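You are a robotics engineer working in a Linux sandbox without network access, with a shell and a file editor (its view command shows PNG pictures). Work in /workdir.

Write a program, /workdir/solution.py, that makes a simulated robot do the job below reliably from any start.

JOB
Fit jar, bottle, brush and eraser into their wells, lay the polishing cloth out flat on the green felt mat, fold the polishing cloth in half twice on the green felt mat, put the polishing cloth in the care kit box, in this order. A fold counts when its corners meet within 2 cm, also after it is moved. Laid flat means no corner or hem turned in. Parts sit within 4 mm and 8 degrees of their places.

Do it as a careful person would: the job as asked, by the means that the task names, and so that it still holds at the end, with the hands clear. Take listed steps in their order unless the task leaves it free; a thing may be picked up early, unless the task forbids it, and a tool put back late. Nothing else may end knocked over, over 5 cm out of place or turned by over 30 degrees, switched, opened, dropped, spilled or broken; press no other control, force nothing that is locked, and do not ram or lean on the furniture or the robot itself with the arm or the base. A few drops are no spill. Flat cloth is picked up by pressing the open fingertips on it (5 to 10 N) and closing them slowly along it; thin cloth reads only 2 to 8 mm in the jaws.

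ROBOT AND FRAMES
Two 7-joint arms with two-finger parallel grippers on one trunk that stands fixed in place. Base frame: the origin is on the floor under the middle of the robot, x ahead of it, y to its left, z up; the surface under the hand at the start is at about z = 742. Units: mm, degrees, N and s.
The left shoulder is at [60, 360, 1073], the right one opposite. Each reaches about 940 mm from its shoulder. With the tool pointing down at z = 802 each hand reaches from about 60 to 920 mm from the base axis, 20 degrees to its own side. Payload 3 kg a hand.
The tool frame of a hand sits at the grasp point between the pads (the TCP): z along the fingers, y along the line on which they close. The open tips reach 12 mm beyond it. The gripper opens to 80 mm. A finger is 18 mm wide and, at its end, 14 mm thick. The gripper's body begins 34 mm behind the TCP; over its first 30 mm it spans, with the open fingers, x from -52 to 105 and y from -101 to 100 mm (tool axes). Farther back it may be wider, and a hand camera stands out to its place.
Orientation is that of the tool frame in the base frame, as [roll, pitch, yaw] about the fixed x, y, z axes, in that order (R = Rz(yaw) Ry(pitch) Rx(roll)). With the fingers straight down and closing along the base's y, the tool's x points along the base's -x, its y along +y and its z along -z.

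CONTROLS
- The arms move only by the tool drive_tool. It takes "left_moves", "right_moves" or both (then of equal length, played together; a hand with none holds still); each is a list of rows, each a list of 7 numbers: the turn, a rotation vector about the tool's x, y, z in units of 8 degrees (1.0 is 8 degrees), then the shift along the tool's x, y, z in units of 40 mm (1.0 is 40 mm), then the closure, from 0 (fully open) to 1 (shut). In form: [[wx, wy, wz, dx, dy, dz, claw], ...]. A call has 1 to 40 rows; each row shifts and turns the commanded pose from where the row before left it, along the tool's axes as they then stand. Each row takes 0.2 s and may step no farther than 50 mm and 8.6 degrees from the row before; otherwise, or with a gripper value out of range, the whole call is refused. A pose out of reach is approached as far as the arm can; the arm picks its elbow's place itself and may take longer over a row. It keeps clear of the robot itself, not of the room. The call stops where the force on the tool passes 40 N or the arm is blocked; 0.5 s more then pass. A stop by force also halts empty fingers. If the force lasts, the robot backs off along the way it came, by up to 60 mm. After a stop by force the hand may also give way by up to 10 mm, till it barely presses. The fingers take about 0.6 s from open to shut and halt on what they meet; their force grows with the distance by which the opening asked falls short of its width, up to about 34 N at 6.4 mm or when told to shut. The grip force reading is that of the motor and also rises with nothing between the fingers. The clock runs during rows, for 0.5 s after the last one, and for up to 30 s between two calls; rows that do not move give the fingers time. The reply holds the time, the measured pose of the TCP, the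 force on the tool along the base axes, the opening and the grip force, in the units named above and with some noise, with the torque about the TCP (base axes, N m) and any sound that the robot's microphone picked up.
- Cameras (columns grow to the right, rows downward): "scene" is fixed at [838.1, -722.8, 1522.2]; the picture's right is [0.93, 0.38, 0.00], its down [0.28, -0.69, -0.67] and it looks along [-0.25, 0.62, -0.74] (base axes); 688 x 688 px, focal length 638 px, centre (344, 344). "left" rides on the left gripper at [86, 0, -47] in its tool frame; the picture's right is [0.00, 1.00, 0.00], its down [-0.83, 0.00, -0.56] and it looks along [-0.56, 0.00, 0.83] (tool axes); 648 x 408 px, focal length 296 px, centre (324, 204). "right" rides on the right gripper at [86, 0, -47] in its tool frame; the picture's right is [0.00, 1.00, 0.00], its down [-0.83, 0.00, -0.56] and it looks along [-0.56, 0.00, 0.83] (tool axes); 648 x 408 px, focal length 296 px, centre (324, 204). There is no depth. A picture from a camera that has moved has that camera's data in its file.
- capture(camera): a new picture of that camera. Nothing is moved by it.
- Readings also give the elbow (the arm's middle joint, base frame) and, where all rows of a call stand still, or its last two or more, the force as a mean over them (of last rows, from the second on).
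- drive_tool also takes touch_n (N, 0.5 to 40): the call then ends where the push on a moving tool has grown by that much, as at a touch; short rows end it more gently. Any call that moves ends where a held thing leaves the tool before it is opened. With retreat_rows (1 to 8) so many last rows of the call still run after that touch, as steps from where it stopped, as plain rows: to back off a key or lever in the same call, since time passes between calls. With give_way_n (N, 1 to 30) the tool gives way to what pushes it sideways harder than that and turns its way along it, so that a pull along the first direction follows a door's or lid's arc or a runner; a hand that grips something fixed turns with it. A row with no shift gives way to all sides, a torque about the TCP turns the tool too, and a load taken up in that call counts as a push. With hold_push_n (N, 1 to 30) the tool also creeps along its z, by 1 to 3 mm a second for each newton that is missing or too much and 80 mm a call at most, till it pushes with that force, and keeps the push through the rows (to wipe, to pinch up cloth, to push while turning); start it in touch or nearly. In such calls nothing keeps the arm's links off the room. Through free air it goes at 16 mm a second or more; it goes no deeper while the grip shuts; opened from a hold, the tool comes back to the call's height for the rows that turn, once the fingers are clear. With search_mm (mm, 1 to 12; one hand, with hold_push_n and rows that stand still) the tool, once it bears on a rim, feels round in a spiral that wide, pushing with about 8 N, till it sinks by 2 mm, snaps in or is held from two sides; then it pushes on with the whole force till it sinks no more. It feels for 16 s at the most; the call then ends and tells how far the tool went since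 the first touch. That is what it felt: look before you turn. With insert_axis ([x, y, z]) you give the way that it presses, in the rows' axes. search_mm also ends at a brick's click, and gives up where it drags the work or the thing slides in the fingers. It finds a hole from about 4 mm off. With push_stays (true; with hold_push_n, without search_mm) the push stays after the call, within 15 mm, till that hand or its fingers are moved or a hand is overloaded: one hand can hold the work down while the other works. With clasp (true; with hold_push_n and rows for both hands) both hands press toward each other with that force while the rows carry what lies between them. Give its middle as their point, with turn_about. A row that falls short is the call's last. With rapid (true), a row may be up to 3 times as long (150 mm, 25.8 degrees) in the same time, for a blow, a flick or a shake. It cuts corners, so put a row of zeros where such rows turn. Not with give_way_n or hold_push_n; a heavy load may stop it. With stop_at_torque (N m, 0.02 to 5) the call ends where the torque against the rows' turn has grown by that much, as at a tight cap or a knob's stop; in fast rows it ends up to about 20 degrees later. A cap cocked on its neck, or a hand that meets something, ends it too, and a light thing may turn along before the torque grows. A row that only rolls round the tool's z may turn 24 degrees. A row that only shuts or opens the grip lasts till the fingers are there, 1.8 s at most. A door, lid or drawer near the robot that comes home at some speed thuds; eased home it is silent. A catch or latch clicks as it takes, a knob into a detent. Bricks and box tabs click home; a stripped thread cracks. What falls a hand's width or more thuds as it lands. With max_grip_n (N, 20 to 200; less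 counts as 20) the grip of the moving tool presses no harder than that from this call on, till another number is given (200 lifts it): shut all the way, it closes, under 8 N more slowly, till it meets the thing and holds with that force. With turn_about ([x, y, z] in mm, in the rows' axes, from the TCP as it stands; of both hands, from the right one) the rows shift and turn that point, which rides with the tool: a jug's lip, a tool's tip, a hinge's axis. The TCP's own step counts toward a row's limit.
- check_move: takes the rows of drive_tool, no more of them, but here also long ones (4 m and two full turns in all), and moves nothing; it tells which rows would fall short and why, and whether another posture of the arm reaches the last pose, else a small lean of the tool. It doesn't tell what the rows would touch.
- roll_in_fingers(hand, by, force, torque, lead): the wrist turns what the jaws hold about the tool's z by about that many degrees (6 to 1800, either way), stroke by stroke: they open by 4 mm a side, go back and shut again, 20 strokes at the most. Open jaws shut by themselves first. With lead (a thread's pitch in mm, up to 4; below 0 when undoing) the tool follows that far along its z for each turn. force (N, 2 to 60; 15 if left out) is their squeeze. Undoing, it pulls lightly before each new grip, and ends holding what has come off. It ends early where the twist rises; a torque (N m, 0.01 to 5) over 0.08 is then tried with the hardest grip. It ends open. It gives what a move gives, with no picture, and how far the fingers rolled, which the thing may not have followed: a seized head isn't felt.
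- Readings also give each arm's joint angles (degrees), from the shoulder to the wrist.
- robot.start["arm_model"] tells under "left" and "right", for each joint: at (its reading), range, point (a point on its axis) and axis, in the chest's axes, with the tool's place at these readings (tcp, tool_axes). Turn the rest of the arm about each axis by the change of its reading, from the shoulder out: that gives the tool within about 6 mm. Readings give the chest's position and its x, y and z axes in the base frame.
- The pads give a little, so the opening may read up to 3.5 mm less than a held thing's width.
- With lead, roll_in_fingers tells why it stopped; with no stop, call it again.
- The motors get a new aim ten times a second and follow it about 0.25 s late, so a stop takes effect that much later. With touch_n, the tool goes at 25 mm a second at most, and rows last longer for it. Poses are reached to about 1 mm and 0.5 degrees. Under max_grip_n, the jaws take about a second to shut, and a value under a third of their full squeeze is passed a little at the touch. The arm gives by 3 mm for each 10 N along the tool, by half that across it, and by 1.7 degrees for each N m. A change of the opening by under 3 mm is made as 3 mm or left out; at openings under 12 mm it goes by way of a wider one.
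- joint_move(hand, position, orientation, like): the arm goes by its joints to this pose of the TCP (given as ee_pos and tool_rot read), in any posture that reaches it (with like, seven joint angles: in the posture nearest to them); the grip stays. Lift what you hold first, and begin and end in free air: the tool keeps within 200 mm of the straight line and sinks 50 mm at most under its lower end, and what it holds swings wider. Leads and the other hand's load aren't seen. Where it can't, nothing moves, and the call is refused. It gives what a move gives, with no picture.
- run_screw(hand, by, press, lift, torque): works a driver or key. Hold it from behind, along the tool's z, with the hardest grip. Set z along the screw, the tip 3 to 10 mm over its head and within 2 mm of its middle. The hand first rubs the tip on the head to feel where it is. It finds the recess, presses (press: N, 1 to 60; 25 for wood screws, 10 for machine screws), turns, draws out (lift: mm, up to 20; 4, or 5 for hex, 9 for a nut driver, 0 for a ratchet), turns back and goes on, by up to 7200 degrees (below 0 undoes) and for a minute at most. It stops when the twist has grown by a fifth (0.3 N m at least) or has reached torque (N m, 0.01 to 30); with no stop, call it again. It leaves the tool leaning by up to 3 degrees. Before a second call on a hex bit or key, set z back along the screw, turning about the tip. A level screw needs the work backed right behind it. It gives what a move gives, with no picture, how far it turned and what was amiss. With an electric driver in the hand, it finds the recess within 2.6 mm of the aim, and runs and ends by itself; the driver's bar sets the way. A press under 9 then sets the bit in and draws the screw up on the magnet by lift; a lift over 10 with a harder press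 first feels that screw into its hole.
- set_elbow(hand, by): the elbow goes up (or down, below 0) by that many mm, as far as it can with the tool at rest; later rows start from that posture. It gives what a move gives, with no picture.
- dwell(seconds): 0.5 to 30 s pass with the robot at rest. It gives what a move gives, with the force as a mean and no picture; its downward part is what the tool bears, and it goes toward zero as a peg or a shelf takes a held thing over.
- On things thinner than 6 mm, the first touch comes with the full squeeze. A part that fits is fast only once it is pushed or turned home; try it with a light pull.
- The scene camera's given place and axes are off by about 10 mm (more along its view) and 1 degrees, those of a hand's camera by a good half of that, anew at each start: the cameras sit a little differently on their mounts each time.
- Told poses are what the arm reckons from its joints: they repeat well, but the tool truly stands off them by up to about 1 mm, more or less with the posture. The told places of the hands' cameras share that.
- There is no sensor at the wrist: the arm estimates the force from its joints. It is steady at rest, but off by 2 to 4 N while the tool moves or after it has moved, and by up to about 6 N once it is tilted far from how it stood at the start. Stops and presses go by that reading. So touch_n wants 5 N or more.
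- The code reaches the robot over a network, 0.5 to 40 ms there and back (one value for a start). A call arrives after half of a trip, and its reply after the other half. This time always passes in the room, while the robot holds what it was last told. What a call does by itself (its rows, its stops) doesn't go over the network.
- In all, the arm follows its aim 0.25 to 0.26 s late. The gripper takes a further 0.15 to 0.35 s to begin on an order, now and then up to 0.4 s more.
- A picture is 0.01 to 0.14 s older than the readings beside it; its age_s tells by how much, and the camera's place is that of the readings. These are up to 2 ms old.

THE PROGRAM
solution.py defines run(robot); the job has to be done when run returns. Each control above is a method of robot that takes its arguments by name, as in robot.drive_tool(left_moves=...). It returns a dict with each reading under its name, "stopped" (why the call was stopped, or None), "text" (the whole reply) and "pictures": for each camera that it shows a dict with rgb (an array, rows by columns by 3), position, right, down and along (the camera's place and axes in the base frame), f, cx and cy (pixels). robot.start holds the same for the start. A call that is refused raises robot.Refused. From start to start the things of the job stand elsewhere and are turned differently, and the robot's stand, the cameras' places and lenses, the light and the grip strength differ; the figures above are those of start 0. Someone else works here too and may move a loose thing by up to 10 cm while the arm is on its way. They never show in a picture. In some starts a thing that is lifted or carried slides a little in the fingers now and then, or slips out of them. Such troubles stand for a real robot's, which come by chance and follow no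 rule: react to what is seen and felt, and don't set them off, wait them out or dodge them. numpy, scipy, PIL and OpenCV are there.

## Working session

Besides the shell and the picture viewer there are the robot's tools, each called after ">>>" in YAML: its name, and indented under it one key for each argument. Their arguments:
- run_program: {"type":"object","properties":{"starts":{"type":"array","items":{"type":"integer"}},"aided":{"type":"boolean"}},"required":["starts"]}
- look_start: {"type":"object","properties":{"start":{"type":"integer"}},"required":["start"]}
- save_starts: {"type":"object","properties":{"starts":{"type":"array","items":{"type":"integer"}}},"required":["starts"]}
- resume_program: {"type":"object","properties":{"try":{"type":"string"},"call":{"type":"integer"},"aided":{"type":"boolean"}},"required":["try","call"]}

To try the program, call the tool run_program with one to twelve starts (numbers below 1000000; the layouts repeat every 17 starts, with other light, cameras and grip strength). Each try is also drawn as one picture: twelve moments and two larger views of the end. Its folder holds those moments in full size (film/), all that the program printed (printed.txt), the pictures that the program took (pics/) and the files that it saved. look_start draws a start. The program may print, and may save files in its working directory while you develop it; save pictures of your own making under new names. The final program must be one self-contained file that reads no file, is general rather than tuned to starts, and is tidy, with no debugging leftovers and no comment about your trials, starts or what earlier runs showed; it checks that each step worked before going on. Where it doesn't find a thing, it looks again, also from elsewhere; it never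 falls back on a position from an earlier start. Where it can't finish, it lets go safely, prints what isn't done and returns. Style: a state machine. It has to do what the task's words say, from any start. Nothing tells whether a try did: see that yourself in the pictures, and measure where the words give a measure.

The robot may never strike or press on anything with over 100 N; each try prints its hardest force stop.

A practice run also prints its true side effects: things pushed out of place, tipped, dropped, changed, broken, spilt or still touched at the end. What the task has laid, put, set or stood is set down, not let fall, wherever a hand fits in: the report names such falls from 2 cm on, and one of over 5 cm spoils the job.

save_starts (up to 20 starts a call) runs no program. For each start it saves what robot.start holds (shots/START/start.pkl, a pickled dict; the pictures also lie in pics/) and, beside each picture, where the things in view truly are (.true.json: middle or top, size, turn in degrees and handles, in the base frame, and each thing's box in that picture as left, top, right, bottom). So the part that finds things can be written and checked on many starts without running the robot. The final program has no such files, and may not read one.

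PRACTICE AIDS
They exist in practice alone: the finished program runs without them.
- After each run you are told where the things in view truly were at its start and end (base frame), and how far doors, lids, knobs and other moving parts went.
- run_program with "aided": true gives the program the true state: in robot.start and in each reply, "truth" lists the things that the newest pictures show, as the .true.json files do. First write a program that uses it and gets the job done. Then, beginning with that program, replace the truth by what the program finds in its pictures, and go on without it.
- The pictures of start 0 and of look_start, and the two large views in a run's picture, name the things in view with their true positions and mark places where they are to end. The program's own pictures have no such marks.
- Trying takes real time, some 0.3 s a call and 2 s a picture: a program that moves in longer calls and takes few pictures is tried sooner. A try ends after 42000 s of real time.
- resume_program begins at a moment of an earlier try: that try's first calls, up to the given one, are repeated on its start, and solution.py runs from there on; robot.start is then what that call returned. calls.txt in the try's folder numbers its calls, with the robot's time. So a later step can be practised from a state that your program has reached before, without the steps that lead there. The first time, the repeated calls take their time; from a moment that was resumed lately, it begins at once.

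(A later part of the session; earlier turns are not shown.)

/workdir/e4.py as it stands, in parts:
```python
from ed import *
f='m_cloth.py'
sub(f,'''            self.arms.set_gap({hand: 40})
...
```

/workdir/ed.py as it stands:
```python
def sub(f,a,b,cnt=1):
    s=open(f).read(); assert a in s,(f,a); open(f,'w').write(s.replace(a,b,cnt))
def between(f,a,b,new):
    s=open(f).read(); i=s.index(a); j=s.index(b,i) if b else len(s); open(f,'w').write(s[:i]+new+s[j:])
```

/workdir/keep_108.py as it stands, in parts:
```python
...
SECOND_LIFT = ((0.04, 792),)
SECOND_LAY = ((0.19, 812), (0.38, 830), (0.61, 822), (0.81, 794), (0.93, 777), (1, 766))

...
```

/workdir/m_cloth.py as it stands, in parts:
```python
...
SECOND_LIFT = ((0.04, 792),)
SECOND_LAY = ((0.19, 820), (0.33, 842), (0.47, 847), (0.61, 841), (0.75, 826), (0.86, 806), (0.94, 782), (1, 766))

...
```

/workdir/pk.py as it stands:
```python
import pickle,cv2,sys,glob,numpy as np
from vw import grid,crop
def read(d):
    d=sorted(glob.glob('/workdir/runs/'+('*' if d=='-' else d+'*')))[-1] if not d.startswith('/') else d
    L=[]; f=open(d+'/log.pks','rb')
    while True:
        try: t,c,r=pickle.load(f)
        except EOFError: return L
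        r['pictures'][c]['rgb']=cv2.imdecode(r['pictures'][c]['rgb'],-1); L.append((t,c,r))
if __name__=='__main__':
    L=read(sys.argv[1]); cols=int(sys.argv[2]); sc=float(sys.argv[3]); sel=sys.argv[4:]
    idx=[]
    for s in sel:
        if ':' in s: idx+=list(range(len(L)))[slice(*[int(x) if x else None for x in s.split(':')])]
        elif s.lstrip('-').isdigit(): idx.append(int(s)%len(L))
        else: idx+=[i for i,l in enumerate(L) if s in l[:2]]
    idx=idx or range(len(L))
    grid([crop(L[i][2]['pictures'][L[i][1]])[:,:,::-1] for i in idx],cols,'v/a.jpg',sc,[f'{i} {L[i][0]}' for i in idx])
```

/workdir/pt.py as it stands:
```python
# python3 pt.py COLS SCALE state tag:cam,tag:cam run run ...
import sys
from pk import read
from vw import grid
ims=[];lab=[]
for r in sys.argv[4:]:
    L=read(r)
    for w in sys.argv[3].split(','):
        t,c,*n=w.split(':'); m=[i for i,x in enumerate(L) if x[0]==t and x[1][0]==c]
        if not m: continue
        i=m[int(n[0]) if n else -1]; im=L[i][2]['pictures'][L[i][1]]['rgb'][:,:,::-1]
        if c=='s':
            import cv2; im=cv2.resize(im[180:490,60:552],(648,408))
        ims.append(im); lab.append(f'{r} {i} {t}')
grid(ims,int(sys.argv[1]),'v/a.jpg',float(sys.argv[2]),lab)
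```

View /workdir/v/a.jpg

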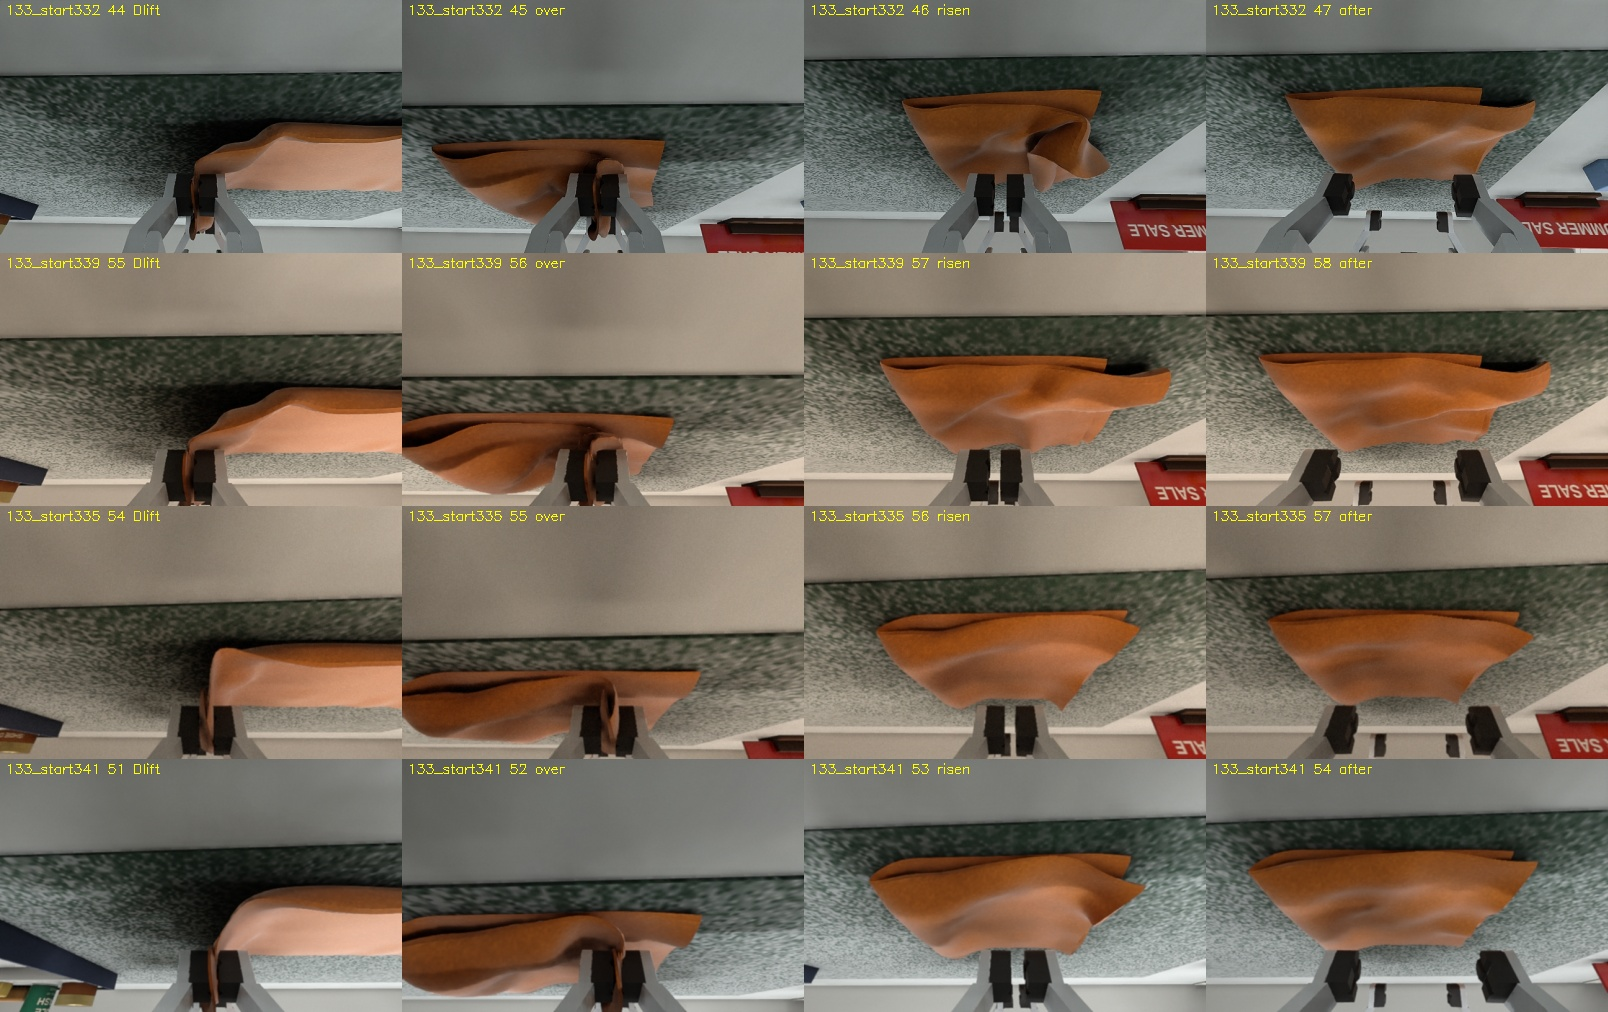

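```bash
cd /workdir && python3 - <<'E'
from ed import *
sub('m_cloth.py',"SECOND_LAY = ((0.19, 820), (0.33, 842), (0.47, 847), (0.61, 841), (0.75, 826), (0.86, 806), (0.94, 782), (1, 766))","SECOND_LAY = ((0.19, 812), (0.38, 830), (0.61, 822), (0.81, 794), (0.93, 777), (1, 766))")
E
cat m_job.py; grep -n "==\|truth sole\|pic " runs/133_start337/trace.txt | head -70
```

```text
# ---------------------------------------------------------------------------
# The job
# ---------------------------------------------------------------------------

OTHER = {"left": "right", "right": "left"}
SURE = 0.55
PART_GRIP_N = 30


class GiveUp(Exception):
    """The job can't go on."""


@dataclass
class Hold:
    """A part in a hand: grip is the tool's frame in the part's, goal is where the part is going."""
    hand: str
    part: Part
    grip: Frame
    goal: Frame
    into_well: bool
    may_lean: bool = False
    release: np.ndarray = None
    first_look: Frame = None
    misses: int = 0


class Workplace:
    """The robot with what it knows about the table."""

    def __init__(self, robot):
        self.robot = robot
        self.arms = Arms(robot)
        self.cameras = {hand: Camera() for hand in HANDS}
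        self.mat = self.box = None
        self.places = {}
        self.hints = {}
        self.seated = []

    def view(self, hand, picture):
        return View(self.cameras[hand], picture, Frame.of_tool(self.arms.pose(hand)), self.arms.opening(hand))

    def look(self, hand):
        return self.view(hand, self.robot.capture(camera=hand)["pictures"][hand])

    def bring(self, hand, pose, gap=FULL_OPENING, height=TRAVEL_Z):
        """Moves one empty hand to pose, with the other one out of its way."""
        other = OTHER[hand]
        if np.linalg.norm(self.arms.aim[other][:3] - PARK[other][:3]) > 10:
            self.arms.travel({other: PARK[other]}, {other: FULL_OPENING})
        self.arms.travel({hand: pose}, {hand: gap}, height)

    def look_at(self, target, height=1000, turn=0, pitches=STEEP):
        """A picture of target by the hand nearer to it, turned so far from pointing straight at it."""
        hand = "right" if target[1] < 40 else "left"
        yaw = bearing(target[:2] - SHOULDERS[hand][:2]) / 2 + (turn if hand == "right" else -turn)
        self.bring(hand, look_pose(hand, target[:2], height, yaw, pitches))
        return self.look(hand)

    def obstacles(self, but=None):
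        return box_obstacles(self.box) + [Obstacle.of_part(part, place) for part, place in self.places.items()
                                          if part != but]

    def floor(self, points):
        """The points moved down or up onto whatever level lies under them."""
        local = self.box.inverse()(points)
        inside = np.all(np.abs(local[:, :2]) < np.array(BOX_SIZE) / 2, axis=1)
        level = np.where(local[:, 0] > TRAY_CENTRE[0] + TRAY_SIZE[0] / 2, INSERT_TOP, TRAY_FLOOR)
        return np.c_[points[:, :2], np.where(inside, level, MAT_Z)]

    def spots(self, part, points):
        """Those of the points, brought onto the floor, where no other part stands."""
        spots = self.floor(points)
        for other, place in self.places.items():
            if other != part:
                spots = spots[Obstacle.of_part(other, place).beside(spots) > 4]
        return spots

    def spot_part(self, part, views, points):
        """Looks for a part standing over one of the points and notes its place. Returns whether it was found."""
        score, place = find_part(part, views, self.spots(part, points))
        if score < 0.35:
            return False
        model = fit_part(part, views, place, (5, 5, 0), 8 * UP)
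        if score > SURE or model.support > 0.7:
            self.places[part] = model.place
        return part in self.places

    def doubt(self, part):
        """Forgets a part's place, but for where to look first."""
        self.hints[part] = self.places.pop(part)(part.middle)

    def unscreened(self, view):
        return view.behind(*[place(corners(part)) for part, place in self.places.items()])

    def check_box(self, *views):
        """Fits the box anew, after a search if it is not where it was."""
        views = [self.unscreened(view) for view in views]
        for start in (lambda: self.box, lambda: find_box(views, self.mat)[1]):
            model = Model(start() or self.box, box_outline(self.seated), (5, 5, 0, 0, 0, 1), darker_inside=True)
            fit([model], views, (5, 2, 1))
            if model.support > 0.8:
                self.box = model.place
                self.places.update({part: part.seat(self.box) for part in self.seated})
                return

    def sits_in_well(self, part, views):
        seat = part.seat(self.box)
        model = Model(seat, part_outline(part, INSERT_TOP - WELL_FLOOR), (1, 1, 6, 0, 0, 0))
        views = [view.behind(*[place(corners(other)) for other, place in self.places.items() if other != part])
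                 for view in views]
        fit([model], views, (5, 2, 1))
        coloured = part_probes(part).agreement(views, seat.origin[None], seat.axes)[0] > 0.1
        miss = model.place.origin - seat.origin
        return coloured and model.support > 0.65 and np.abs(miss[:2]).max() < 4 and -8 < miss[2] < 3

    def check_seat(self, part, views):
        """Notes the part as seated if the pictures show it down in its well. Returns whether they do."""
        if self.sits_in_well(part, views):
            self.hints.pop(part, None)
            self.places[part] = part.seat(self.box)
            self.seated.append(part)
        return part in self.seated


class PartStates(Workplace):
    """The states that bring the parts into their wells. Each returns the next state."""

    hold = None

    @property
    def part(self):
        return next((part for part in PARTS if part not in self.seated), None)

    def survey(self):
        """Finds mat, box and parts, and learns from them how the hand cameras sit."""
        views = {hand: [] for hand in HANDS}

        def look_from(**targets):
            self.arms.travel({hand: look_pose(hand, *target) for hand, target in targets.items()},
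                             dict.fromkeys(HANDS, FULL_OPENING))
            for hand in HANDS:
                views[hand].append(self.look(hand))

        look_from(left=((590, 200), 1030, 0), right=((590, -220), 1030, 0))
        look_from(left=((760, 200), 1030, 0), right=((760, -220), 1030, 0))
        for hand in HANDS:
            self.cameras[hand].balance(views[hand])
        score, self.mat = find_mat(views["left"] + views["right"])
        if score < SURE:
            return self.survey
        mat = Model(self.mat, mat_outline, (60, 60, 0, 0, 0, 5), darker_inside=True)
        fit([mat], views["left"] + views["right"], (30, 15, 8))
        score, self.box = find_box(views["right"], mat.place)
        if score < SURE:
            return self.survey
        wells, far_end = self.box((90, 0, 0))[:2], mat.place((-40, 290, 0))[:2]
        look_from(left=(far_end, 960, -90), right=(wells, 900, 0))
        look_from(left=(far_end, 930, -20), right=(wells, 890, 80))
        look_from(left=(far_end, 960, 50), right=(wells, 900, 155))
        everything = views["left"] + views["right"]
        fit([mat], everything, (30, 20, 12, 6), self.cameras.values())
        box = Model(find_box(views["right"], mat.place)[1], box_outline(()), (15, 15, 0, 0, 0, 5), darker_inside=True)
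        fit([mat, box], everything, (6, 4, 2, 1, 1), self.cameras.values())
        if min(mat.support, box.support) < 0.75:
            return self.survey
        self.mat, self.box = mat.place, box.place
        for part in PARTS:
            self.spot_part(part, views["left"][:3] + views["right"][:2], self.mat(part_area()))
        return self.choose_part

    def choose_part(self):
        if self.part is None:
            return self.study_cloth
        if self.hints:
            return self.inspect_part
        return self.take_part if len(self.places) == len(PARTS) else self.search_part

    def search_part(self):
        """Looks from one place after another for a part whose place is not known."""
        part = next(part for part in PARTS if part not in self.places)
        area, best = self.mat(part_area()), (0.4, None)
        for offset, turn in (((-60, -80), 0), ((-60, 160), 0), ((-40, -300), 0), ((80, -80), 70), ((80, 160), 70),
                             ((-200, 0), 0), ((40, -300), 90), ((-60, 330), 0)):
            view = self.look_at(self.mat((*offset, 0)), 1020, turn)
            if self.spot_part(part, [view], area):
                return self.choose_part
            best = max(best, find_any_way(part, [view], self.spots(part, area[::3])), key=lambda found: found[0])
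            if best[0] > 0.8:
                break
        if best[1] is None:
            raise GiveUp(f"the {part.name} was not found")
        self.hints[part] = best[1](part.middle)
        return self.inspect_part

    def inspect_part(self):
        """Looks from three sides at the place where a part should be, and finds how it stands or lies."""
        part, hint = self.hints.popitem()
        views = [self.look_at(hint, 910, turn, SLANTING) for turn in (-50, 20, 100)]
        if np.linalg.norm(hint - self.box.origin) < 220:
            self.check_box(*[view.behind(hint + lattice(*[(-30, 30)] * 3)) for view in views])
        if part is not self.part or not self.check_seat(part, views):
            merit, place = find_any_way(part, [self.unscreened(view) for view in views], self.spots(part, around(hint, 130, 6)))
            if merit > SURE:
                self.places[part] = place
        return self.choose_part

    def free_places(self, part, near):
        """Places on the mat or in the tray where a part can be stood, the roomiest and nearest first."""
        spots = self.mat(lattice(np.arange(-130, 0, 25), np.arange(-130, 150, 25), (0,)))
        spots = spots[spots[:, 1] < 40]
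        room = np.min([obstacle.beside(spots) for obstacle in self.obstacles(but=part)], axis=0)
        spots = np.vstack([spots, self.box((*TRAY_CENTRE, TRAY_FLOOR - MAT_Z))])
        order = np.argsort(-np.minimum([*room, 95], 110) + np.linalg.norm(spots - near, axis=1) / 20)
        return [Frame.upright(*spots[k], self.mat.yaw + yaw) for k in order[:3] for yaw in (90 * (part is ERASER), 45, 135)]

    def plan_transfer(self, part):
        """The hold and grasp that take a part to its well, else to a free place to stand or lie on, or None."""
        place, obstacles, seat = self.places[part], self.obstacles(but=part), part.seat(self.box)
        fallen, free = place.tilt > UPRIGHT, self.free_places(part, place.origin)
        options = [("right", seat)] * (not fallen) + list(product(HANDS[::-1], free))
        if fallen:
            as_it_lies = [Frame(spot.origin - place.axes @ part.middle * (1, 1, 0), place.axes) for spot in free[::3]]
            options += product(HANDS[::-1], [laid_down(part, spot) for spot in free] + as_it_lies)
        for hand, goal in options:
            transfer = best_transfer(hand, part, place, goal, obstacles)
            if transfer:
                grasp, side, grip = transfer
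                return Hold(hand, part, grip, goal, goal is seat, fallen), grasp, side
        return None

    def free_part(self):
        """Draws a part that is hemmed in toward more room, under the shut fingertips."""
        part, arms = self.part, self.arms
        place, obstacles = self.places[part], self.obstacles(but=part)
        middle, points = place(part.middle), place(corners(part))
        taller = [obstacle for obstacle in obstacles if obstacle.top > middle[2]] or obstacles
        way = max((vec(*40 * heading(self.box.yaw + turn), 0, 0, 0, 0) for turn in range(0, 360, 45)),
                  key=lambda way: min(obstacle.beside(middle + way[:3]) for obstacle in taller))
        top = points[points[:, 2] > points[:, 2].max() - 3].mean(axis=0) + TIP_LENGTH * UP - 0.3 * way[:3]

        def comfort(hand, pose):
            return min(ease(hand, step, 0, obstacles, 2.0) for step in (pose, pose + way)) - abs(pose[4]) / 100

        hand, pose = max(((hand, vec(*top, yaw, pitch, 0)) for hand, yaw, pitch in product(HANDS, range(-180, 181, 30), (0, 25))),
                         key=lambda choice: comfort(*choice))
        if comfort(hand, pose) < -0.3:
            raise GiveUp(f"no hand can get at the {part.name}")
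        self.bring(hand, at_height(pose, TRAVEL_Z), 1)
        self.doubt(part)
        arms.go(hand, raised(pose, 12), step=25)
        arms.go(hand, raised(pose, -10), step=3, rest=0, touch_n=6)
        arms.go(hand, raised(arms.aim[hand], -2), raised(arms.aim[hand], -2) + way, step=5)
        return self.choose_part

    def take_part(self):
        part, arms = self.part, self.arms
        plan = self.plan_transfer(part)
        if plan is None:
            return self.free_part
        hold, grasp, side = plan
        hand = hold.hand
        self.bring(hand, at_height(grasp, TRAVEL_Z), open_gap(part, hold.grip))
        views = [self.look(hand)]
        if not self.still_there(part, views[0]):
            return self.choose_part
        arms.go(hand, at_height(grasp, max(grasp[2] + 35, Obstacle.of_part(part, side).top + 20)), step=30)
        views.append(self.look(hand))
        model = fit_part(part, views, side, *((vec(2, 2, 2), 1) if hold.may_lean else ((5, 5, 0), 5 * UP)))
        self.doubt(part)
        if model.support < 0.55:
            return self.choose_part
        grasp = (model.place @ hold.grip).as_pose(grasp[3])
        arms.go(hand, raised(grasp, 25), step=25, rest=0)
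        if arms.go(hand, grasp, step=5, touch_n=10):
            return self.choose_part
        arms.home_in(hand, grasp, tolerance=0.8, tries=3)
        arms.set_gap({hand: 0}, max_grip_n=PART_GRIP_N)
        miss = model.place.inverse()(arms.pose(hand)[:3]) - hold.grip.origin
        closing = hold.grip.axes[:, 1]
        hold.grip = Frame(hold.grip.origin + miss - closing * (miss @ closing), hold.grip.axes)
        self.hold = hold
        if not self.holding():
            return self.let_go
        if part.round:
            hold.first_look = self.in_hand(self.look(hand), hold.grip.inverse(), [(0, 0)], 2)
        return self.carry_part

    def still_there(self, part, view):
        """Checks the loose parts in a close picture; False if the part to take or a neighbour has been moved."""
        for other, place in list(self.places.items()):
            if other in self.seated or (other != part and not view.lookup(view.clear, view.project(place(corners(other)))).all()):
                continue
            model = Model(place, part_outline(other), (3, 3, 0, 0, 0, 0))
            fit([model], [view], (4, 2))
            if model.support < 0.6 and part_probes(other).agreement([view], place.origin[None], place.axes)[0] < 0.3:
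                self.doubt(other)
        return not self.hints

    def holding(self):
        return -6 < self.arms.opening(self.hold.hand) - self.hold.part.span(self.hold.grip) < 4

    def in_hand(self, view, start, slides, slack):
        """The held part's frame in the tool's: the best fit from start on, with each of some slides (ahead, up)."""
        closing = self.hold.grip.axes[:, 1]
        freedom = (*(0.4 + slack * (1 - np.abs(closing))), *(slack * np.abs(closing)))
        models = [Model(view.tool @ start.nudged(vec(*(ahead * np.cross(closing, UP) + up * UP), 0, 0, 0)),
                        part_outline(self.hold.part), freedom) for ahead, up in slides]
        for model in models:
            fit([model], [view], (4, 2, 1))
        best = max(enumerate(models), key=lambda pair: pair[1].support - 0.01 * pair[0])[1]
        return view.tool.inverse() @ best.place

    def slid_grip(self, view):
        """The grip as it is now, judged by how the part has shifted in the picture since it was taken."""
        hold = self.hold
        now = self.in_hand(view, hold.first_look, [(0, 0), (0, -6), (7, -4), (-7, -4), (0, -12)], 5)
        return hold.grip @ hold.first_look @ now.inverse()

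    def carry_part(self):
        hold, arms = self.hold, self.arms
        start, obstacles = arms.aim[hold.hand], self.obstacles()
        _, hold.release = best_release(hold.hand, hold.part, hold.grip, hold.goal, obstacles, start[3], hold.may_lean)
        hover = raised(hold.release, 15 + (INSERT_TOP - WELL_FLOOR) * hold.into_well)
        cargo = hold.grip.inverse()(np.vstack([band.vertices[::5] for band in LOOKS[hold.part]]))
        arms.go(hold.hand, *low_route(hold.hand, start, hover, cargo, obstacles), hover, step=35)
        if not self.holding():
            return self.let_go
        return self.insert_part if hold.into_well else self.stand_part

    def insert_part(self):
        """Lowers the part into its well; where it meets the rim, it comes again a little to one side."""
        hold, arms = self.hold, self.arms
        hand, view = hold.hand, self.look(hold.hand)
        self.check_box(view.behind((view.tool @ hold.grip.inverse())(corners(hold.part))))
        seat = hold.part.seat(self.box)
        if np.linalg.norm(seat.origin - hold.goal.origin) > 5:
            hold.goal = seat
            return self.carry_part
        seat = seat @ hold.goal.inverse() @ Frame.of_tool(hold.release) @ hold.grip.inverse()
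        grip = self.slid_grip(view) if hold.part.round else hold.grip
        slide = (hold.grip @ grip.inverse())(hold.part.middle) - hold.part.middle
        sunk_grip = Frame(hold.grip.origin - slide[2] * UP, hold.grip.axes)
        if hold.misses >= 6 or np.linalg.norm(slide) > 11:
            hold.grip, hold.goal, hold.into_well = sunk_grip, self.free_places(hold.part, seat.origin)[0], False
            return self.carry_part
        if (np.linalg.norm(slide[:2]) < 2) != (hold.misses == 1):
            grip = sunk_grip
        offset = heading(135 * hold.misses) * min(0.4 * hold.misses + 0.5, 2.2) * (hold.misses > hold.part.round)
        release = (seat @ grip).as_pose(hold.release[3]) + vec(*offset, 0, 0, 0, 0)
        depth = INSERT_TOP - WELL_FLOOR
        arms.go(hand, raised(release, depth + 5), step=8)
        arms.home_in(hand, raised(release, depth + 5), grip.inverse().origin)
        entry = arms.aim[hand]
        if not arms.go(hand, raised(entry, -10), step=2.5, rest=0, touch_n=6):
            arms.go(hand, raised(entry, -depth - 9), step=3, rest=0, touch_n=7)
        if not self.holding() or arms.pose(hand)[2] < release[2] + depth / 2:
            return self.let_go
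        hold.misses += 1
        arms.go(hand, raised(release, depth + 8), step=8)
        return self.insert_part if self.holding() else self.let_go

    def stand_part(self):
        hold = self.hold
        self.arms.go(hold.hand, raised(hold.release, -6), step=3, rest=0, touch_n=6)
        return self.let_go

    def let_go(self):
        """Opens the fingers, lifts them clear, and sees whether the part sits in its well."""
        hold, arms, self.hold = self.hold, self.arms, None
        hand, part = hold.hand, hold.part
        pose = arms.aim[hand]
        self.hints[part] = (Frame.of_tool(pose) @ hold.grip.inverse())(part.middle)
        if arms.opening(hand) > 15:
            arms.set_gap({hand: min(FULL_OPENING, arms.opening(hand) + (8 if hold.into_well else 20))})
        arms.go(hand, at_height(pose, max(pose[2], TRAVEL_Z)), step=25)
        if hold.into_well:
            view = self.look(hand)
            self.check_box(view.behind(part.seat(self.box)(corners(part))))
            self.check_seat(part, [view])
        return self.choose_part


def part_area():
    return lattice(np.arange(-300, 240, 5), np.arange(-450, 450, 5), (0,))
1:== survey jar (after call 0)
4:#3 pic 0 left survey
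6:     truth sole wash bottle [607, -32, 788]
20:#4 pic 1 right survey
25:#7 pic 2 left survey
28:#8 pic 3 right survey
33:#11 pic 4 left survey
36:#12 pic 5 right survey
41:#15 pic 6 left survey
44:#16 pic 7 right survey
49:#19 pic 8 left survey
52:#20 pic 9 right survey
56:== choose_part jar (after call 20)
58:== take_part jar (after call 20)
63:#25 pic 10 right take_part
67:#27 pic 11 right take_part
74:#32 pic 12 right take_part
79:== carry_part jar (after call 32)
82:== let_go jar (after call 33)
85:#36 pic 13 right let_go
90:== choose_part jar (after call 36)
92:== inspect_part jar (after call 36)
95:#39 pic 14 right inspect_part
100:#42 pic 15 right inspect_part
105:#45 pic 16 right inspect_part
109:== choose_part jar (after call 45)
111:== take_part jar (after call 45)
114:#48 pic 17 right take_part
118:#50 pic 18 right take_part
124:#54 pic 19 right take_part
129:== carry_part jar (after call 54)
132:== insert_part jar (after call 55)
133:#56 pic 20 right insert_part
142:== let_go jar (after call 60)
145:#63 pic 21 right let_go
150:== choose_part bottle (after call 63)
152:== take_part bottle (after call 63)
155:#66 pic 22 right take_part
159:#68 pic 23 right take_part
165:#72 pic 24 right take_part
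169:== carry_part bottle (after call 72)
172:== let_go bottle (after call 73)
174:#75 pic 25 right let_go
175:     truth sole wash bottle [688, -376, 763]
179:== choose_part bottle (after call 75)
181:== inspect_part bottle (after call 75)
184:#78 pic 26 right inspect_part
189:#81 pic 27 right inspect_part
194:#84 pic 28 right inspect_part
198:== choose_part bottle (after call 84)
200:== search_part bottle (after call 84)
203:#87 pic 29 right search_part
210:#92 pic 30 left search_part
217:#97 pic 31 right search_part
221:== inspect_part bottle (after call 97)
224:#100 pic 32 right inspect_part
229:#103 pic 33 right inspect_part
234:#106 pic 34 right inspect_part
238:== choose_part bottle (after call 106)
240:== search_part bottle (after call 106)
243:#109 pic 35 right search_part
250:#114 pic 36 left search_part
257:#119 pic 37 right search_part
262:#122 pic 38 right search_part
269:#127 pic 39 left search_part
276:#132 pic 40 right search_part
281:#135 pic 41 right search_part
288:#140 pic 42 left search_part
292:== inspect_part bottle (after call 140)
297:#145 pic 43 right inspect_part
```

```bash
cd /workdir && cat m_vision.py
```

```text
# ---------------------------------------------------------------------------
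# Pictures
# ---------------------------------------------------------------------------

ORANGE, YELLOW, GREEN, PALE, DARK, FELT, GLARE = (1 << bit for bit in range(7))


class Camera:
    """What has been learnt about a hand camera: its white, and how it sits on its mount."""

    def __init__(self):
        self.white = None
        self.mount = Frame.upright(0, 0, 0, 0)

    def balance(self, views):
        """Takes the pale table for white; its tint comes from what is not overexposed."""
        pixels = np.vstack([view.rgb[::3, ::3].reshape(-1, 3) for view in views]).astype(float)
        rough = np.median(pixels[pixels.min(axis=1) >= np.percentile(pixels.min(axis=1), 80)], axis=0)
        pale = pixels[(pixels / rough).min(axis=1) > 0.75 * (pixels / rough).max(axis=1)]
        level = np.percentile(pale.mean(axis=1), 85)
        pale = pale[pale.max(axis=1) < 250]
        tint = np.median(pale[pale.sum(axis=1) >= np.percentile(pale.sum(axis=1), 90)], axis=0)
        self.white = tint / tint.mean() * (level if level < 250 else 290)


class View:
    """One picture of a hand camera, with the tool's frame and opening at that moment."""

    def __init__(self, camera, picture, tool, opening):
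        self.camera, self.tool = camera, tool
        self.screens = list(tool(finger_points(opening)).reshape(2, -1, 3))
        self.rgb = picture["rgb"]
        self.told = Frame(picture["position"], np.array([picture[k] for k in ("right", "down", "along")]).T)
        self.focal, self.centre = picture["f"], vec(picture["cx"] - 0.5, picture["cy"] - 0.5)

    @property
    def frame(self):
        return self.told @ self.camera.mount

    def project(self, points, frame=None):
        local = (frame or self.frame).inverse()(points)
        return local[..., :2] / np.maximum(local[..., 2:], 1.0) * self.focal + self.centre

    def ground(self, pixels, z):
        """Where the rays through pixels meet the level z."""
        rays = np.insert((pixels - self.centre) / self.focal, 2, 1.0, axis=-1) @ self.frame.axes.T
        return self.frame.origin + rays * (z - self.frame.origin[2]) / np.minimum(rays[..., 2:], -0.05)

    @cached_property
    def colours(self):
        return cv2.GaussianBlur((self.rgb / self.camera.white).astype(np.float32), (0, 0), 0.7)

    @cached_property
    def classes(self):
        hue, saturation, value = cv2.split(cv2.cvtColor(cv2.GaussianBlur(self.colours, (0, 0), 1.0), cv2.COLOR_RGB2HSV))
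        strong = (saturation > 0.27) & (value > 0.1)
        return (ORANGE * (strong & (hue < 36)) + YELLOW * (strong & (hue > 35) & (hue < 75))
                + GREEN * (strong & (hue > 146) & (hue < 175)) + PALE * ((saturation < 0.15) & (value > 0.5))
                + GLARE * ((value > 1.2) | (self.rgb.max(axis=2) > 250)) + DARK * (value < 0.3)
                + FELT * ((hue > 75) & (hue < 175) & (value < 0.72) & (saturation > 0.03)))

    def behind(self, *screens):
        """The same picture, less what further convex bodies (given by their points) hide."""
        view = copy(self)
        view.screens = self.screens + list(screens)
        return view

    @property
    def clear(self):
        """The part of the picture that the fingers and other screens leave free."""
        mask = np.ones(self.rgb.shape[:2], np.uint8)
        for screen in self.screens:
            if self.frame.inverse()(screen)[:, 2].min() > 5:
                cv2.fillConvexPoly(mask, cv2.convexHull(self.project(screen).astype(np.int32)), 0)
        return cv2.erode(mask, np.ones((9, 9)), borderValue=0) > 0

    def lookup(self, image, pixels):
        column = np.clip(pixels[..., 0] + 0.5, 0, image.shape[1] - 1).astype(int)
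        row = np.clip(pixels[..., 1] + 0.5, 0, image.shape[0] - 1).astype(int)
        return image[row, column]


# ---------------------------------------------------------------------------
# Finding things by their colours
# ---------------------------------------------------------------------------


@dataclass
class Probes:
    """Points in a thing's frame that should (or, around it, should not) show some colour classes."""
    points: np.ndarray
    classes: np.ndarray
    inside: np.ndarray
    normals: np.ndarray = None

    @staticmethod
    def flat(*groups):
        return Probes(np.vstack([points for points, _, _ in groups]),
                      np.concatenate([[classes] * len(points) for points, classes, _ in groups]),
                      np.concatenate([[inside] * len(points) for points, _, inside in groups]))

    def agreement(self, views, origins, axes):
        """How well the pictures agree, from 0 to 1, with the thing standing at each of origins."""
        hits, seen, facing = np.zeros((3, 2, len(origins)))
        points = origins[:, None] + self.points @ axes.T
        for view in views:
            weights = np.ones(points.shape[:2])
            if self.normals is not None:
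                frontal = np.sum(unit(view.frame.origin - points) * (self.normals @ axes.T), axis=-1)
                weights = np.where(self.inside, np.maximum(frontal - 0.15, 0), np.abs(frontal) < 0.3)
            pixels = view.project(points)
            shown = weights * view.lookup(view.clear, pixels)
            right = shown * ((view.lookup(view.classes, pixels) & self.classes > 0) == self.inside)
            for k, group in enumerate((self.inside, ~self.inside)):
                hits[k] += right[:, group].sum(axis=1)
                seen[k] += shown[:, group].sum(axis=1)
                facing[k] += weights[:, group].sum(axis=1) / len(views)
        return np.prod(hits / (np.maximum(seen, 0.6 * facing) + 1e-9), axis=0)

    def search(self, views, spots, attitudes, pivot=(0, 0, 0)):
        """The best agreement and its frame among attitudes, with the thing's point pivot on one of spots."""
        best = (0.0, None)
        for axes, first in product(attitudes, range(0, len(spots), 2000)):
            origins = spots[first:first + 2000] - axes @ pivot
            scores = self.agreement(views, origins, axes)
            if scores.max() > best[0]:
                best = (scores.max(), Frame(origins[scores.argmax()], axes))
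        return best


def around(centre, reach, step):
    steps = np.arange(-reach, reach + 1e-6, step)
    return lattice(centre[0] + steps, centre[1] + steps, (centre[2],))


def rectangle(centre, size, z, spacing, margin=0.0):
    """Points along a rectangle's sides, counter-clockwise, and their tangents."""
    corners = np.array([(1, -1), (1, 1), (-1, 1), (-1, -1), (1, -1)]) * np.array(size) / 2 + centre
    points, tangents = [], []
    for start, end in zip(corners, corners[1:]):
        length = np.linalg.norm(end - start)
        for along in np.linspace(margin + spacing / 4, length - margin - spacing / 4, max(2, round(length / spacing))):
            points.append((*(start + unit(end - start) * along), z))
            tangents.append((*unit(end - start), 0))
    return np.array(points), np.array(tangents)


def circle(centre, radius, z, count):
    angles = np.arange(count) * 2 * np.pi / count
    spokes = np.c_[np.cos(angles), np.sin(angles), 0 * angles]
    return vec(*centre, z) + radius * spokes, np.cross(UP, spokes)


def find_mat(views):
    probes = Probes.flat((rectangle((0, 0), np.subtract(MAT_SIZE, 30), 0, 40)[0], FELT, True),
                         (rectangle((0, 0), np.add(MAT_SIZE, 30), 0, 40)[0], FELT, False))
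    return probes.search(views, around((720, 0, MAT_Z), 300, 10), [turned(yaw) for yaw in (0, -4, 4, -8, 8)])


def find_box(views, mat):
    floor = lattice(np.linspace(-125, 50, 6), np.linspace(-85, 85, 6), (TRAY_FLOOR - MAT_Z,))
    insert = rectangle((101, 0), (66, 190), INSERT_TOP - MAT_Z, 25)[0]
    walls = rectangle((0, 0), np.add(BOX_SIZE, 2), BOX_TOP - MAT_Z - 4, 12)[0]
    probes = Probes.flat((np.vstack([floor, insert]), PALE, True), (walls, PALE, False))
    score, box = probes.search(views, mat(around((0, -280, 0), 200, 8)), [turned(yaw) for yaw in range(-30, 31, 6)])
    if box is None:
        return score, box
    return probes.search(views, around(box.origin, 9, 1.5), [turned(box.yaw + yaw) for yaw in range(-4, 5)])


# ---------------------------------------------------------------------------
# Measuring things by their edges
# ---------------------------------------------------------------------------


@dataclass
class Model:
    """A thing to fit. outline(view, place) gives edge points and tangents in the thing's frame."""
    place: Frame
    outline: object
    freedom: tuple
    darker_inside: bool = False
    support: float = 0.0


def mat_outline(view, place):
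    return rectangle((0, 0), MAT_SIZE, 0, 14, margin=6)


def box_outline(seated):
    """The rims of the empty wells, and the lines where the dark walls meet the tray's pale floor."""
    level = INSERT_TOP - MAT_Z
    rims = [circle(part.well, (part.size[0] + WELL_PLAY) / 2, level, 36) if part.round else
            rectangle(part.well, np.add(part.size[1::-1], WELL_PLAY), level, 4, margin=2)
            for part in PARTS if part not in seated]
    walls, tangents = rectangle((0, 0), BOX_INSIDE, 0, 14, margin=20)
    walls, tangents = walls[walls[:, 0] < 35], tangents[walls[:, 0] < 35]

    def outline(view, place):
        from_inside = np.sum((place.inverse()(view.frame.origin) - walls) * np.cross(UP, tangents), axis=1) > 0
        lines = walls + np.where(from_inside, TRAY_FLOOR - MAT_Z, BOX_TOP - MAT_Z)[:, None] * UP, -tangents
        return tuple(np.vstack(column) for column in zip(lines, *rims))
    return outline


def find_edges(view, model, reach):
    """Searches across a model's outline. Returns the model's points, the pixels found and their normals."""
    points, tangents = model.outline(view, model.place)
    pixels = view.project(model.place(points))
    forward = view.project(model.place(points + tangents)) - pixels
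    shown = view.lookup(view.clear, pixels)
    points, pixels, forward = points[shown], pixels[shown], forward[shown]
    if not len(points):
        return points, pixels, pixels, 0
    scale = view.focal / np.linalg.norm(model.place(points) - view.frame.origin, axis=1)
    forward = unit(forward)
    outward = forward[:, ::-1] * (-1, 1)
    widest = max(3.0, reach * scale.max())
    offsets = np.arange(-widest - 2, widest + 2.01, 0.25)
    across = (pixels[:, None] + offsets[:, None] * outward[:, None]).astype(np.float32)
    profile = sum(cv2.remap(view.colours, across + (shift * forward[:, None]).astype(np.float32), None,
                            cv2.INTER_LINEAR, borderMode=cv2.BORDER_REPLICATE) for shift in (-2, -1, 0, 1, 2)) / 5
    slope = 4 * ndimage.gaussian_filter1d(profile, 2.5, axis=1, order=1)
    grey = slope.mean(axis=2)
    tint = np.linalg.norm(slope - grey[..., None], axis=2)
    strength = grey if model.darker_inside else np.hypot(grey, 3 * tint)
    limit = np.maximum(3.0, reach * scale)[:, None]
    peaks = (strength >= ndimage.maximum_filter1d(strength, 3, axis=1)) & (np.abs(offsets) < limit)
    best = np.argmax(strength * peaks * (1 - 0.6 * (offsets / limit) ** 2), axis=1)
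    good = (strength * peaks)[np.arange(len(best)), best] > 0.015
    found = pixels + offsets[best][:, None] * outward
    return points[good], found[good], outward[good], len(points)


def fit(models, views, reaches, cameras=()):
    """Moves models, and the mounts of cameras, till their outlines lie on the edges in views."""
    anchors = [model.place for model in models] + [Frame.upright(0, 0, 0, 0)] * len(cameras)
    freedom = np.array([model.freedom for model in models] + [(6, 6, 6, 0.7, 0.7, 0.7)] * len(cameras), float)
    free = freedom > 0

    def apply(values):
        changes = np.zeros(freedom.shape)
        changes[free] = values * freedom[free]
        frames = [anchor.nudged(change) for anchor, change in zip(anchors, changes)]
        for model, frame in zip(models, frames):
            model.place = frame
        for camera, frame in zip(cameras, frames[len(models):]):
            camera.mount = frame

    def misses(model, view, points, pixels, normals, count):
        return np.sum((view.project(model.place(points)) - pixels) * normals, axis=1)

    def residuals(values):
        apply(values)
        return np.concatenate([misses(*sighting) for sighting in sightings] + [0.3 * values])

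    values = np.zeros(free.sum())
    for reach in reaches:
        sightings = [(model, view, *find_edges(view, model, reach)) for model in models for view in views]
        values = least_squares(residuals, values, loss="cauchy", f_scale=max(0.5, reach / 3), max_nfev=15).x
        apply(values)
    for model in models:
        own = [sighting for sighting in sightings if sighting[0] is model]
        model.support = sum(np.sum(np.abs(misses(*s)) < 1.2) for s in own) / max(20, sum(s[-1] for s in own))


# ---------------------------------------------------------------------------
# The looks of the parts
# ---------------------------------------------------------------------------


@dataclass(frozen=True)
class Band:
    """A slice of a part in one colour: a prism with rounded corners and rounded lower and upper edges."""
    low: float
    high: float
    length: float
    width: float
    corner: float
    roundings: tuple
    colour: int

    def ring(self, z, inset=0.0, count=48):
        angles = (np.arange(count) + 0.5) * 2 * np.pi / count
        spokes = np.c_[np.cos(angles), np.sin(angles), 0 * angles]
        core = vec(self.length / 2 - self.corner, self.width / 2 - self.corner, 0)
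        return np.sign(spokes) * core + spokes * (self.corner - inset) + z * UP

    @cached_property
    def vertices(self):
        under, over = self.roundings
        arc = [(1 - math.sin(angle), 1 - math.cos(angle)) for angle in np.radians((0, 30, 60, 90))]
        return np.vstack([self.ring(self.low + under * rise, under * inset) for rise, inset in arc]
                         + [self.ring(self.high - over * rise, over * inset) for rise, inset in arc])

    def side(self, z, inset=0.0):
        """Evenly spread points round the side, and their normals."""
        points, tangents = resample(self.ring(z, inset), 8.0)
        return points, np.cross(tangents, UP)


LOOKS = {
    JAR: (Band(0, 29.6, 50.4, 50.4, 25.2, (2.2, 0), ORANGE), Band(29.6, 43, 50, 50, 25, (0, 1.4), YELLOW)),
    BOTTLE: (Band(0, 17.2, 34, 34, 17, (3.2, 0), PALE), Band(17.2, 60.3, 34.4, 34.4, 17.2, (0, 0), GREEN),
             Band(60.3, 74.4, 34.2, 34.2, 17.1, (0, 9), PALE), Band(74.4, 92, 24.4, 24.4, 12.2, (0, 1.1), GREEN)),
    BRUSH: (Band(0, 20.5, 68, 24, 2, (0, 0), DARK), Band(20.5, 36, 72.2, 28, 4.6, (0.8, 4), ORANGE)),
    ERASER: (Band(0, 32, 50.3, 18.5, 2.3, (2.3, 2.3), YELLOW),),
}


def resample(loop, spacing):
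    """Evenly spaced points and tangents along a closed polygon."""
    loop = np.vstack([loop, loop[:1]])
    legs = np.diff(loop, axis=0)
    run = np.concatenate([[0], np.cumsum(np.linalg.norm(legs, axis=1))])
    stations = np.arange(spacing / 2, run[-1], spacing)
    leg = np.searchsorted(run, stations) - 1
    return loop[leg] + unit(legs[leg]) * (stations - run[leg])[:, None], unit(legs[leg])


def part_outline(part, sunk=-1.0):
    """The outlines of a part's bands, less what nearer bands hide and what is sunk in a well."""
    def outline(view, place):
        bands, hulls, edges = LOOKS[part], [], []
        eye = place.inverse()(view.frame.origin)[2]
        for band in bands:
            pixels = view.project(place(band.vertices)).astype(np.float32)
            order = cv2.convexHull(pixels, returnPoints=False)[:, 0]
            hulls.append(pixels[order])
            edges.append(resample(band.vertices[order], 2.0))
        for k, (points, tangents) in enumerate(edges):
            nearer = hulls[k + 1:] * bool(eye > bands[k].high) + hulls[:k] * bool(eye < bands[k].low)
            bare = [all(cv2.pointPolygonTest(hull, pixel.tolist(), True) < -1 for hull in nearer)
                    for pixel in view.project(place(points))]
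            bare &= points[:, 2] > sunk
            edges[k] = points[bare], tangents[bare]
        return tuple(np.vstack(column) for column in zip(*edges))
    return outline


@cache
def part_probes(part):
    bands, groups = LOOKS[part], []
    top = bands[-1]
    for band in bands:
        for z in np.linspace(band.low, band.high, 2 + math.ceil((band.high - band.low) / 12))[1:-1]:
            groups.append((*band.side(z), band.colour, True))
            groups.append((*band.side(z, -5), top.colour, False))
    for inset in (3, top.width / 3):
        face = top.side(top.high, inset)[0]
        groups.append((face, np.tile(UP, (len(face), 1)), top.colour | GLARE * (part is JAR), True))
        face = bands[0].side(0, inset)[0]
        groups.append((face, np.tile(-UP, (len(face), 1)), bands[0].colour, True))
    for z, rise, band in ((top.high + 3.5, 1, top), (-3.5, -1, bands[0])):
        rim, normals = band.side(z, -3.5)
        groups += [(rim, unit(normals + slope * rise * UP), top.colour, False) for slope in (0.4, 1, 2.5)]
    probes = Probes.flat(*[(points, colour, inside) for points, _, colour, inside in groups])
    probes.normals = np.vstack([normals for _, normals, _, _ in groups])
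    return probes


def find_part(part, views, spots):
    """Looks for a part standing on one of spots. Returns how well the pictures agree, and its place."""
    colour = LOOKS[part][-1].colour
    tops = [view.project(spots + (part.size[2] - 2) * UP) for view in views]
    likely = np.any([view.lookup(view.clear & (view.classes & colour > 0), top) for view, top in zip(views, tops)], axis=0)
    yaws = (0,) if part.round else range(0, 180, 15)
    score, place = part_probes(part).search(views, spots[likely], [turned(yaw) for yaw in yaws])
    if place is None:
        return score, place
    yaws = (0,) if part.round else (-8, -4, 0, 4, 8)
    return part_probes(part).search(views, around(place.origin, 4, 1), [turned(place.yaw + yaw) for yaw in yaws])


def fit_part(part, views, place, shift, turn):
    """Fits a part by its edges; shift and turn give its freedom along and about its own axes."""
    model = Model(place, part_outline(part), (*shift, *(turn * vec(1, 1, not part.round))))
    fit([model], views, (5, 3, 1.5))
    return model


def find_any_way(part, views, spots):
    """Looks for a part standing, lying or leaning over one of spots. Returns its merit and its place."""
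    probes = part_probes(part)
    colours = sum({band.colour for band in LOOKS[part]} - {PALE, DARK})
    votes = sum(view.lookup(view.classes & colours > 0, view.project(spots + 22 * UP)).astype(int) for view in views)
    spots = spots[votes >= min(2, len(views))]
    best = (0.0, None)
    for pitch, roll in [(pitch, 0) for pitch in (0, 30, 60, 90, 120, 180)] + [(0, 30), (0, 60), (0, 90)] * (not part.round):
        leaning = (pitch + roll) % 90 > 0
        height = np.abs(turned(0, pitch, roll)[2]) @ part.size / 2
        attitudes = [turned(yaw, pitch, roll) for yaw in range(0, 360, 24)]
        score, place = probes.search(views, spots + height * UP, attitudes, part.middle)
        if score < 0.15:
            continue
        for step in (4, 4, 2, 2, 1):
            nudges = np.vstack([np.zeros(3), UP, -UP] + [np.eye(3)[:2], -np.eye(3)[:2]] * leaning) * 2 * step
            steps = (0, -step, step)
            score, place = probes.search(views, place(part.middle) + lattice(steps, steps, steps if leaning else (0,)),
                                         Rotation.from_rotvec(nudges, degrees=True).as_matrix() @ place.axes, part.middle)
        plumb = np.abs(place.axes[2]).round()
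        model = fit_part(part, views, place, *((vec(5, 5, 5), 8) if leaning else (5 * (1 - plumb), 8 * plumb)))
        merit = 0.7 * model.support + 0.3 * score - 0.08 * leaning - 0.03 * bool(pitch + roll)
        if merit > best[0]:
            best = merit, plainest(part, model.place)
    return best


def plainest(part, place):
    """Of the frames that give a part the same look, the one that is nearest to upright and has a level y."""
    if part is ERASER and place.tilt > 90:
        place = place @ Frame((0, 0, part.size[2]), turned(0, 0, 180))
    if place.tilt < UPRIGHT:
        return Frame.upright(*place.origin, place.yaw)
    return place @ Frame.upright(0, 0, 0, bearing(place.axes[2]) * part.round)
```

```bash
cd /workdir && sed -n 150,200p runs/133_start337/trace.txt | cut -c1-220; python3 pt.py 3 0.8 let_go:r:1,inspect_part:r:3,inspect_part:r:4,inspect_part:r:5,search_part:r:0,search_part:r:1 133_start337
```

```text
== choose_part bottle (after call 63)
   cpu 0.0
== take_part bottle (after call 63)
#64 t=84.9 real 1 n=1   | r [758.3, -353.5, 890.0] [180.0, 0.2, -150.1] F[-0.5, -2.4, 2.9] o57.1 g0
#65 t=87.3 real 1 n=9   | r [607.5, -31.9, 890.0] [180.0, 0.2, -150.1] F[-0.6, -2.1, 1.1] o57.1 g0
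#66 pic 22 right take_part
     truth care kit box [616, -420, 746]
     truth care kit box [655, -420, 755]
#67 t=88.6 real 1 n=3   | r [607.9, -32.2, 853.4] [180.0, 0.2, -150.1] F[-1.4, -2.2, -0.5] o57.1 g0
#68 pic 23 right take_part
     truth care kit box [616, -420, 746]
     truth care kit box [655, -420, 755]
#69 t=89.6 real 1 n=2   | r [607.2, -32.3, 828.8] [180.0, 0.2, -150.1] F[0.5, -2.4, 1.9] o57.1 g0
#70 t=91.3 real 1 n=6 {'touch_n': 10}  | r [606.9, -32.0, 804.4] [180.0, 0.2, -150.1] F[0.7, -2.1, 2.6] o57.1 g0
#71 t=93.0 real 1 n=1 {'max_grip_n': 30}  | r [606.9, -32.0, 804.5] [180.0, 0.2, -150.1] F[0.6, -2.0, 2.5] o32.1 g32
#72 pic 24 right take_part
     truth care kit box [616, -420, 746]
     truth care kit box [655, -420, 755]
   cpu 0.7
== carry_part bottle (after call 72)
#73 t=97.4 real 4 n=23  stopped in row 19 (right hand): the held thing left the tool; the commanded pose is now the measured one | r [725.7, -365.6, 870.7] [179.8, 0.1, -150.0] F[-1.6, -0.2, 1.3] o0.0 g24
   cpu 0.1
== let_go bottle (after call 73)
#74 t=98.3 real 1 n=2   | r [725.4, -365.9, 890.2] [179.9, 0.1, -150.0] F[-1.2, -0.1, -0.6] o0.0 g25
#75 pic 25 right let_go
     truth sole wash bottle [688, -376, 763]
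     truth care kit box [616, -420, 746]
     truth care kit box [655, -420, 755]
   cpu 0.1
== choose_part bottle (after call 75)
   cpu 0.0
== inspect_part bottle (after call 75)
#76 t=99.2 real 0 n=1   | r [725.4, -365.9, 890.1] [179.9, 0.1, -150.0] F[-1.3, -0.1, -0.6] o0.0 g25
#77 t=102.1 real 2 n=12   | r [681.4, -310.5, 910.8] [179.8, 14.8, 129.7] F[-1.3, -1.7, 0.6] o79.7 g0
#78 pic 26 right inspect_part
     truth care kit box [616, -420, 746]
     truth care kit box [655, -420, 755]
#79 t=102.9 real 0 n=1   | r [681.4, -310.7, 910.6] [179.9, 14.7, 129.7] F[-1.3, -1.7, 0.6] o79.7 g0
#80 t=105.4 real 1 n=10   | r [659.3, -389.0, 909.9] [-179.6, 15.1, -160.0] F[-0.3, -1.4, 2.2] o79.7 g0
#81 pic 27 right inspect_part
     truth care kit box [616, -420, 746]
     truth care kit box [655, -420, 755]
#82 t=106.2 real 0 n=1   | r [659.4, -388.8, 910.0] [-179.6, 15.1, -160.1] F[-0.2, -1.4, 2.2] o79.7 g0
#83 t=109.2 real 1 n=12   | r [737.7, -435.6, 909.2] [179.5, 15.1, -80.2] F[-0.5, -0.6, 2.8] o79.7 g0
#84 pic 28 right inspect_part
     truth care kit box [616, -420, 746]
     truth care kit box [655, -420, 755]
   cpu 1.4
== choose_part bottle (after call 84)
   cpu 0.0
== search_part bottle (after call 84)
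```

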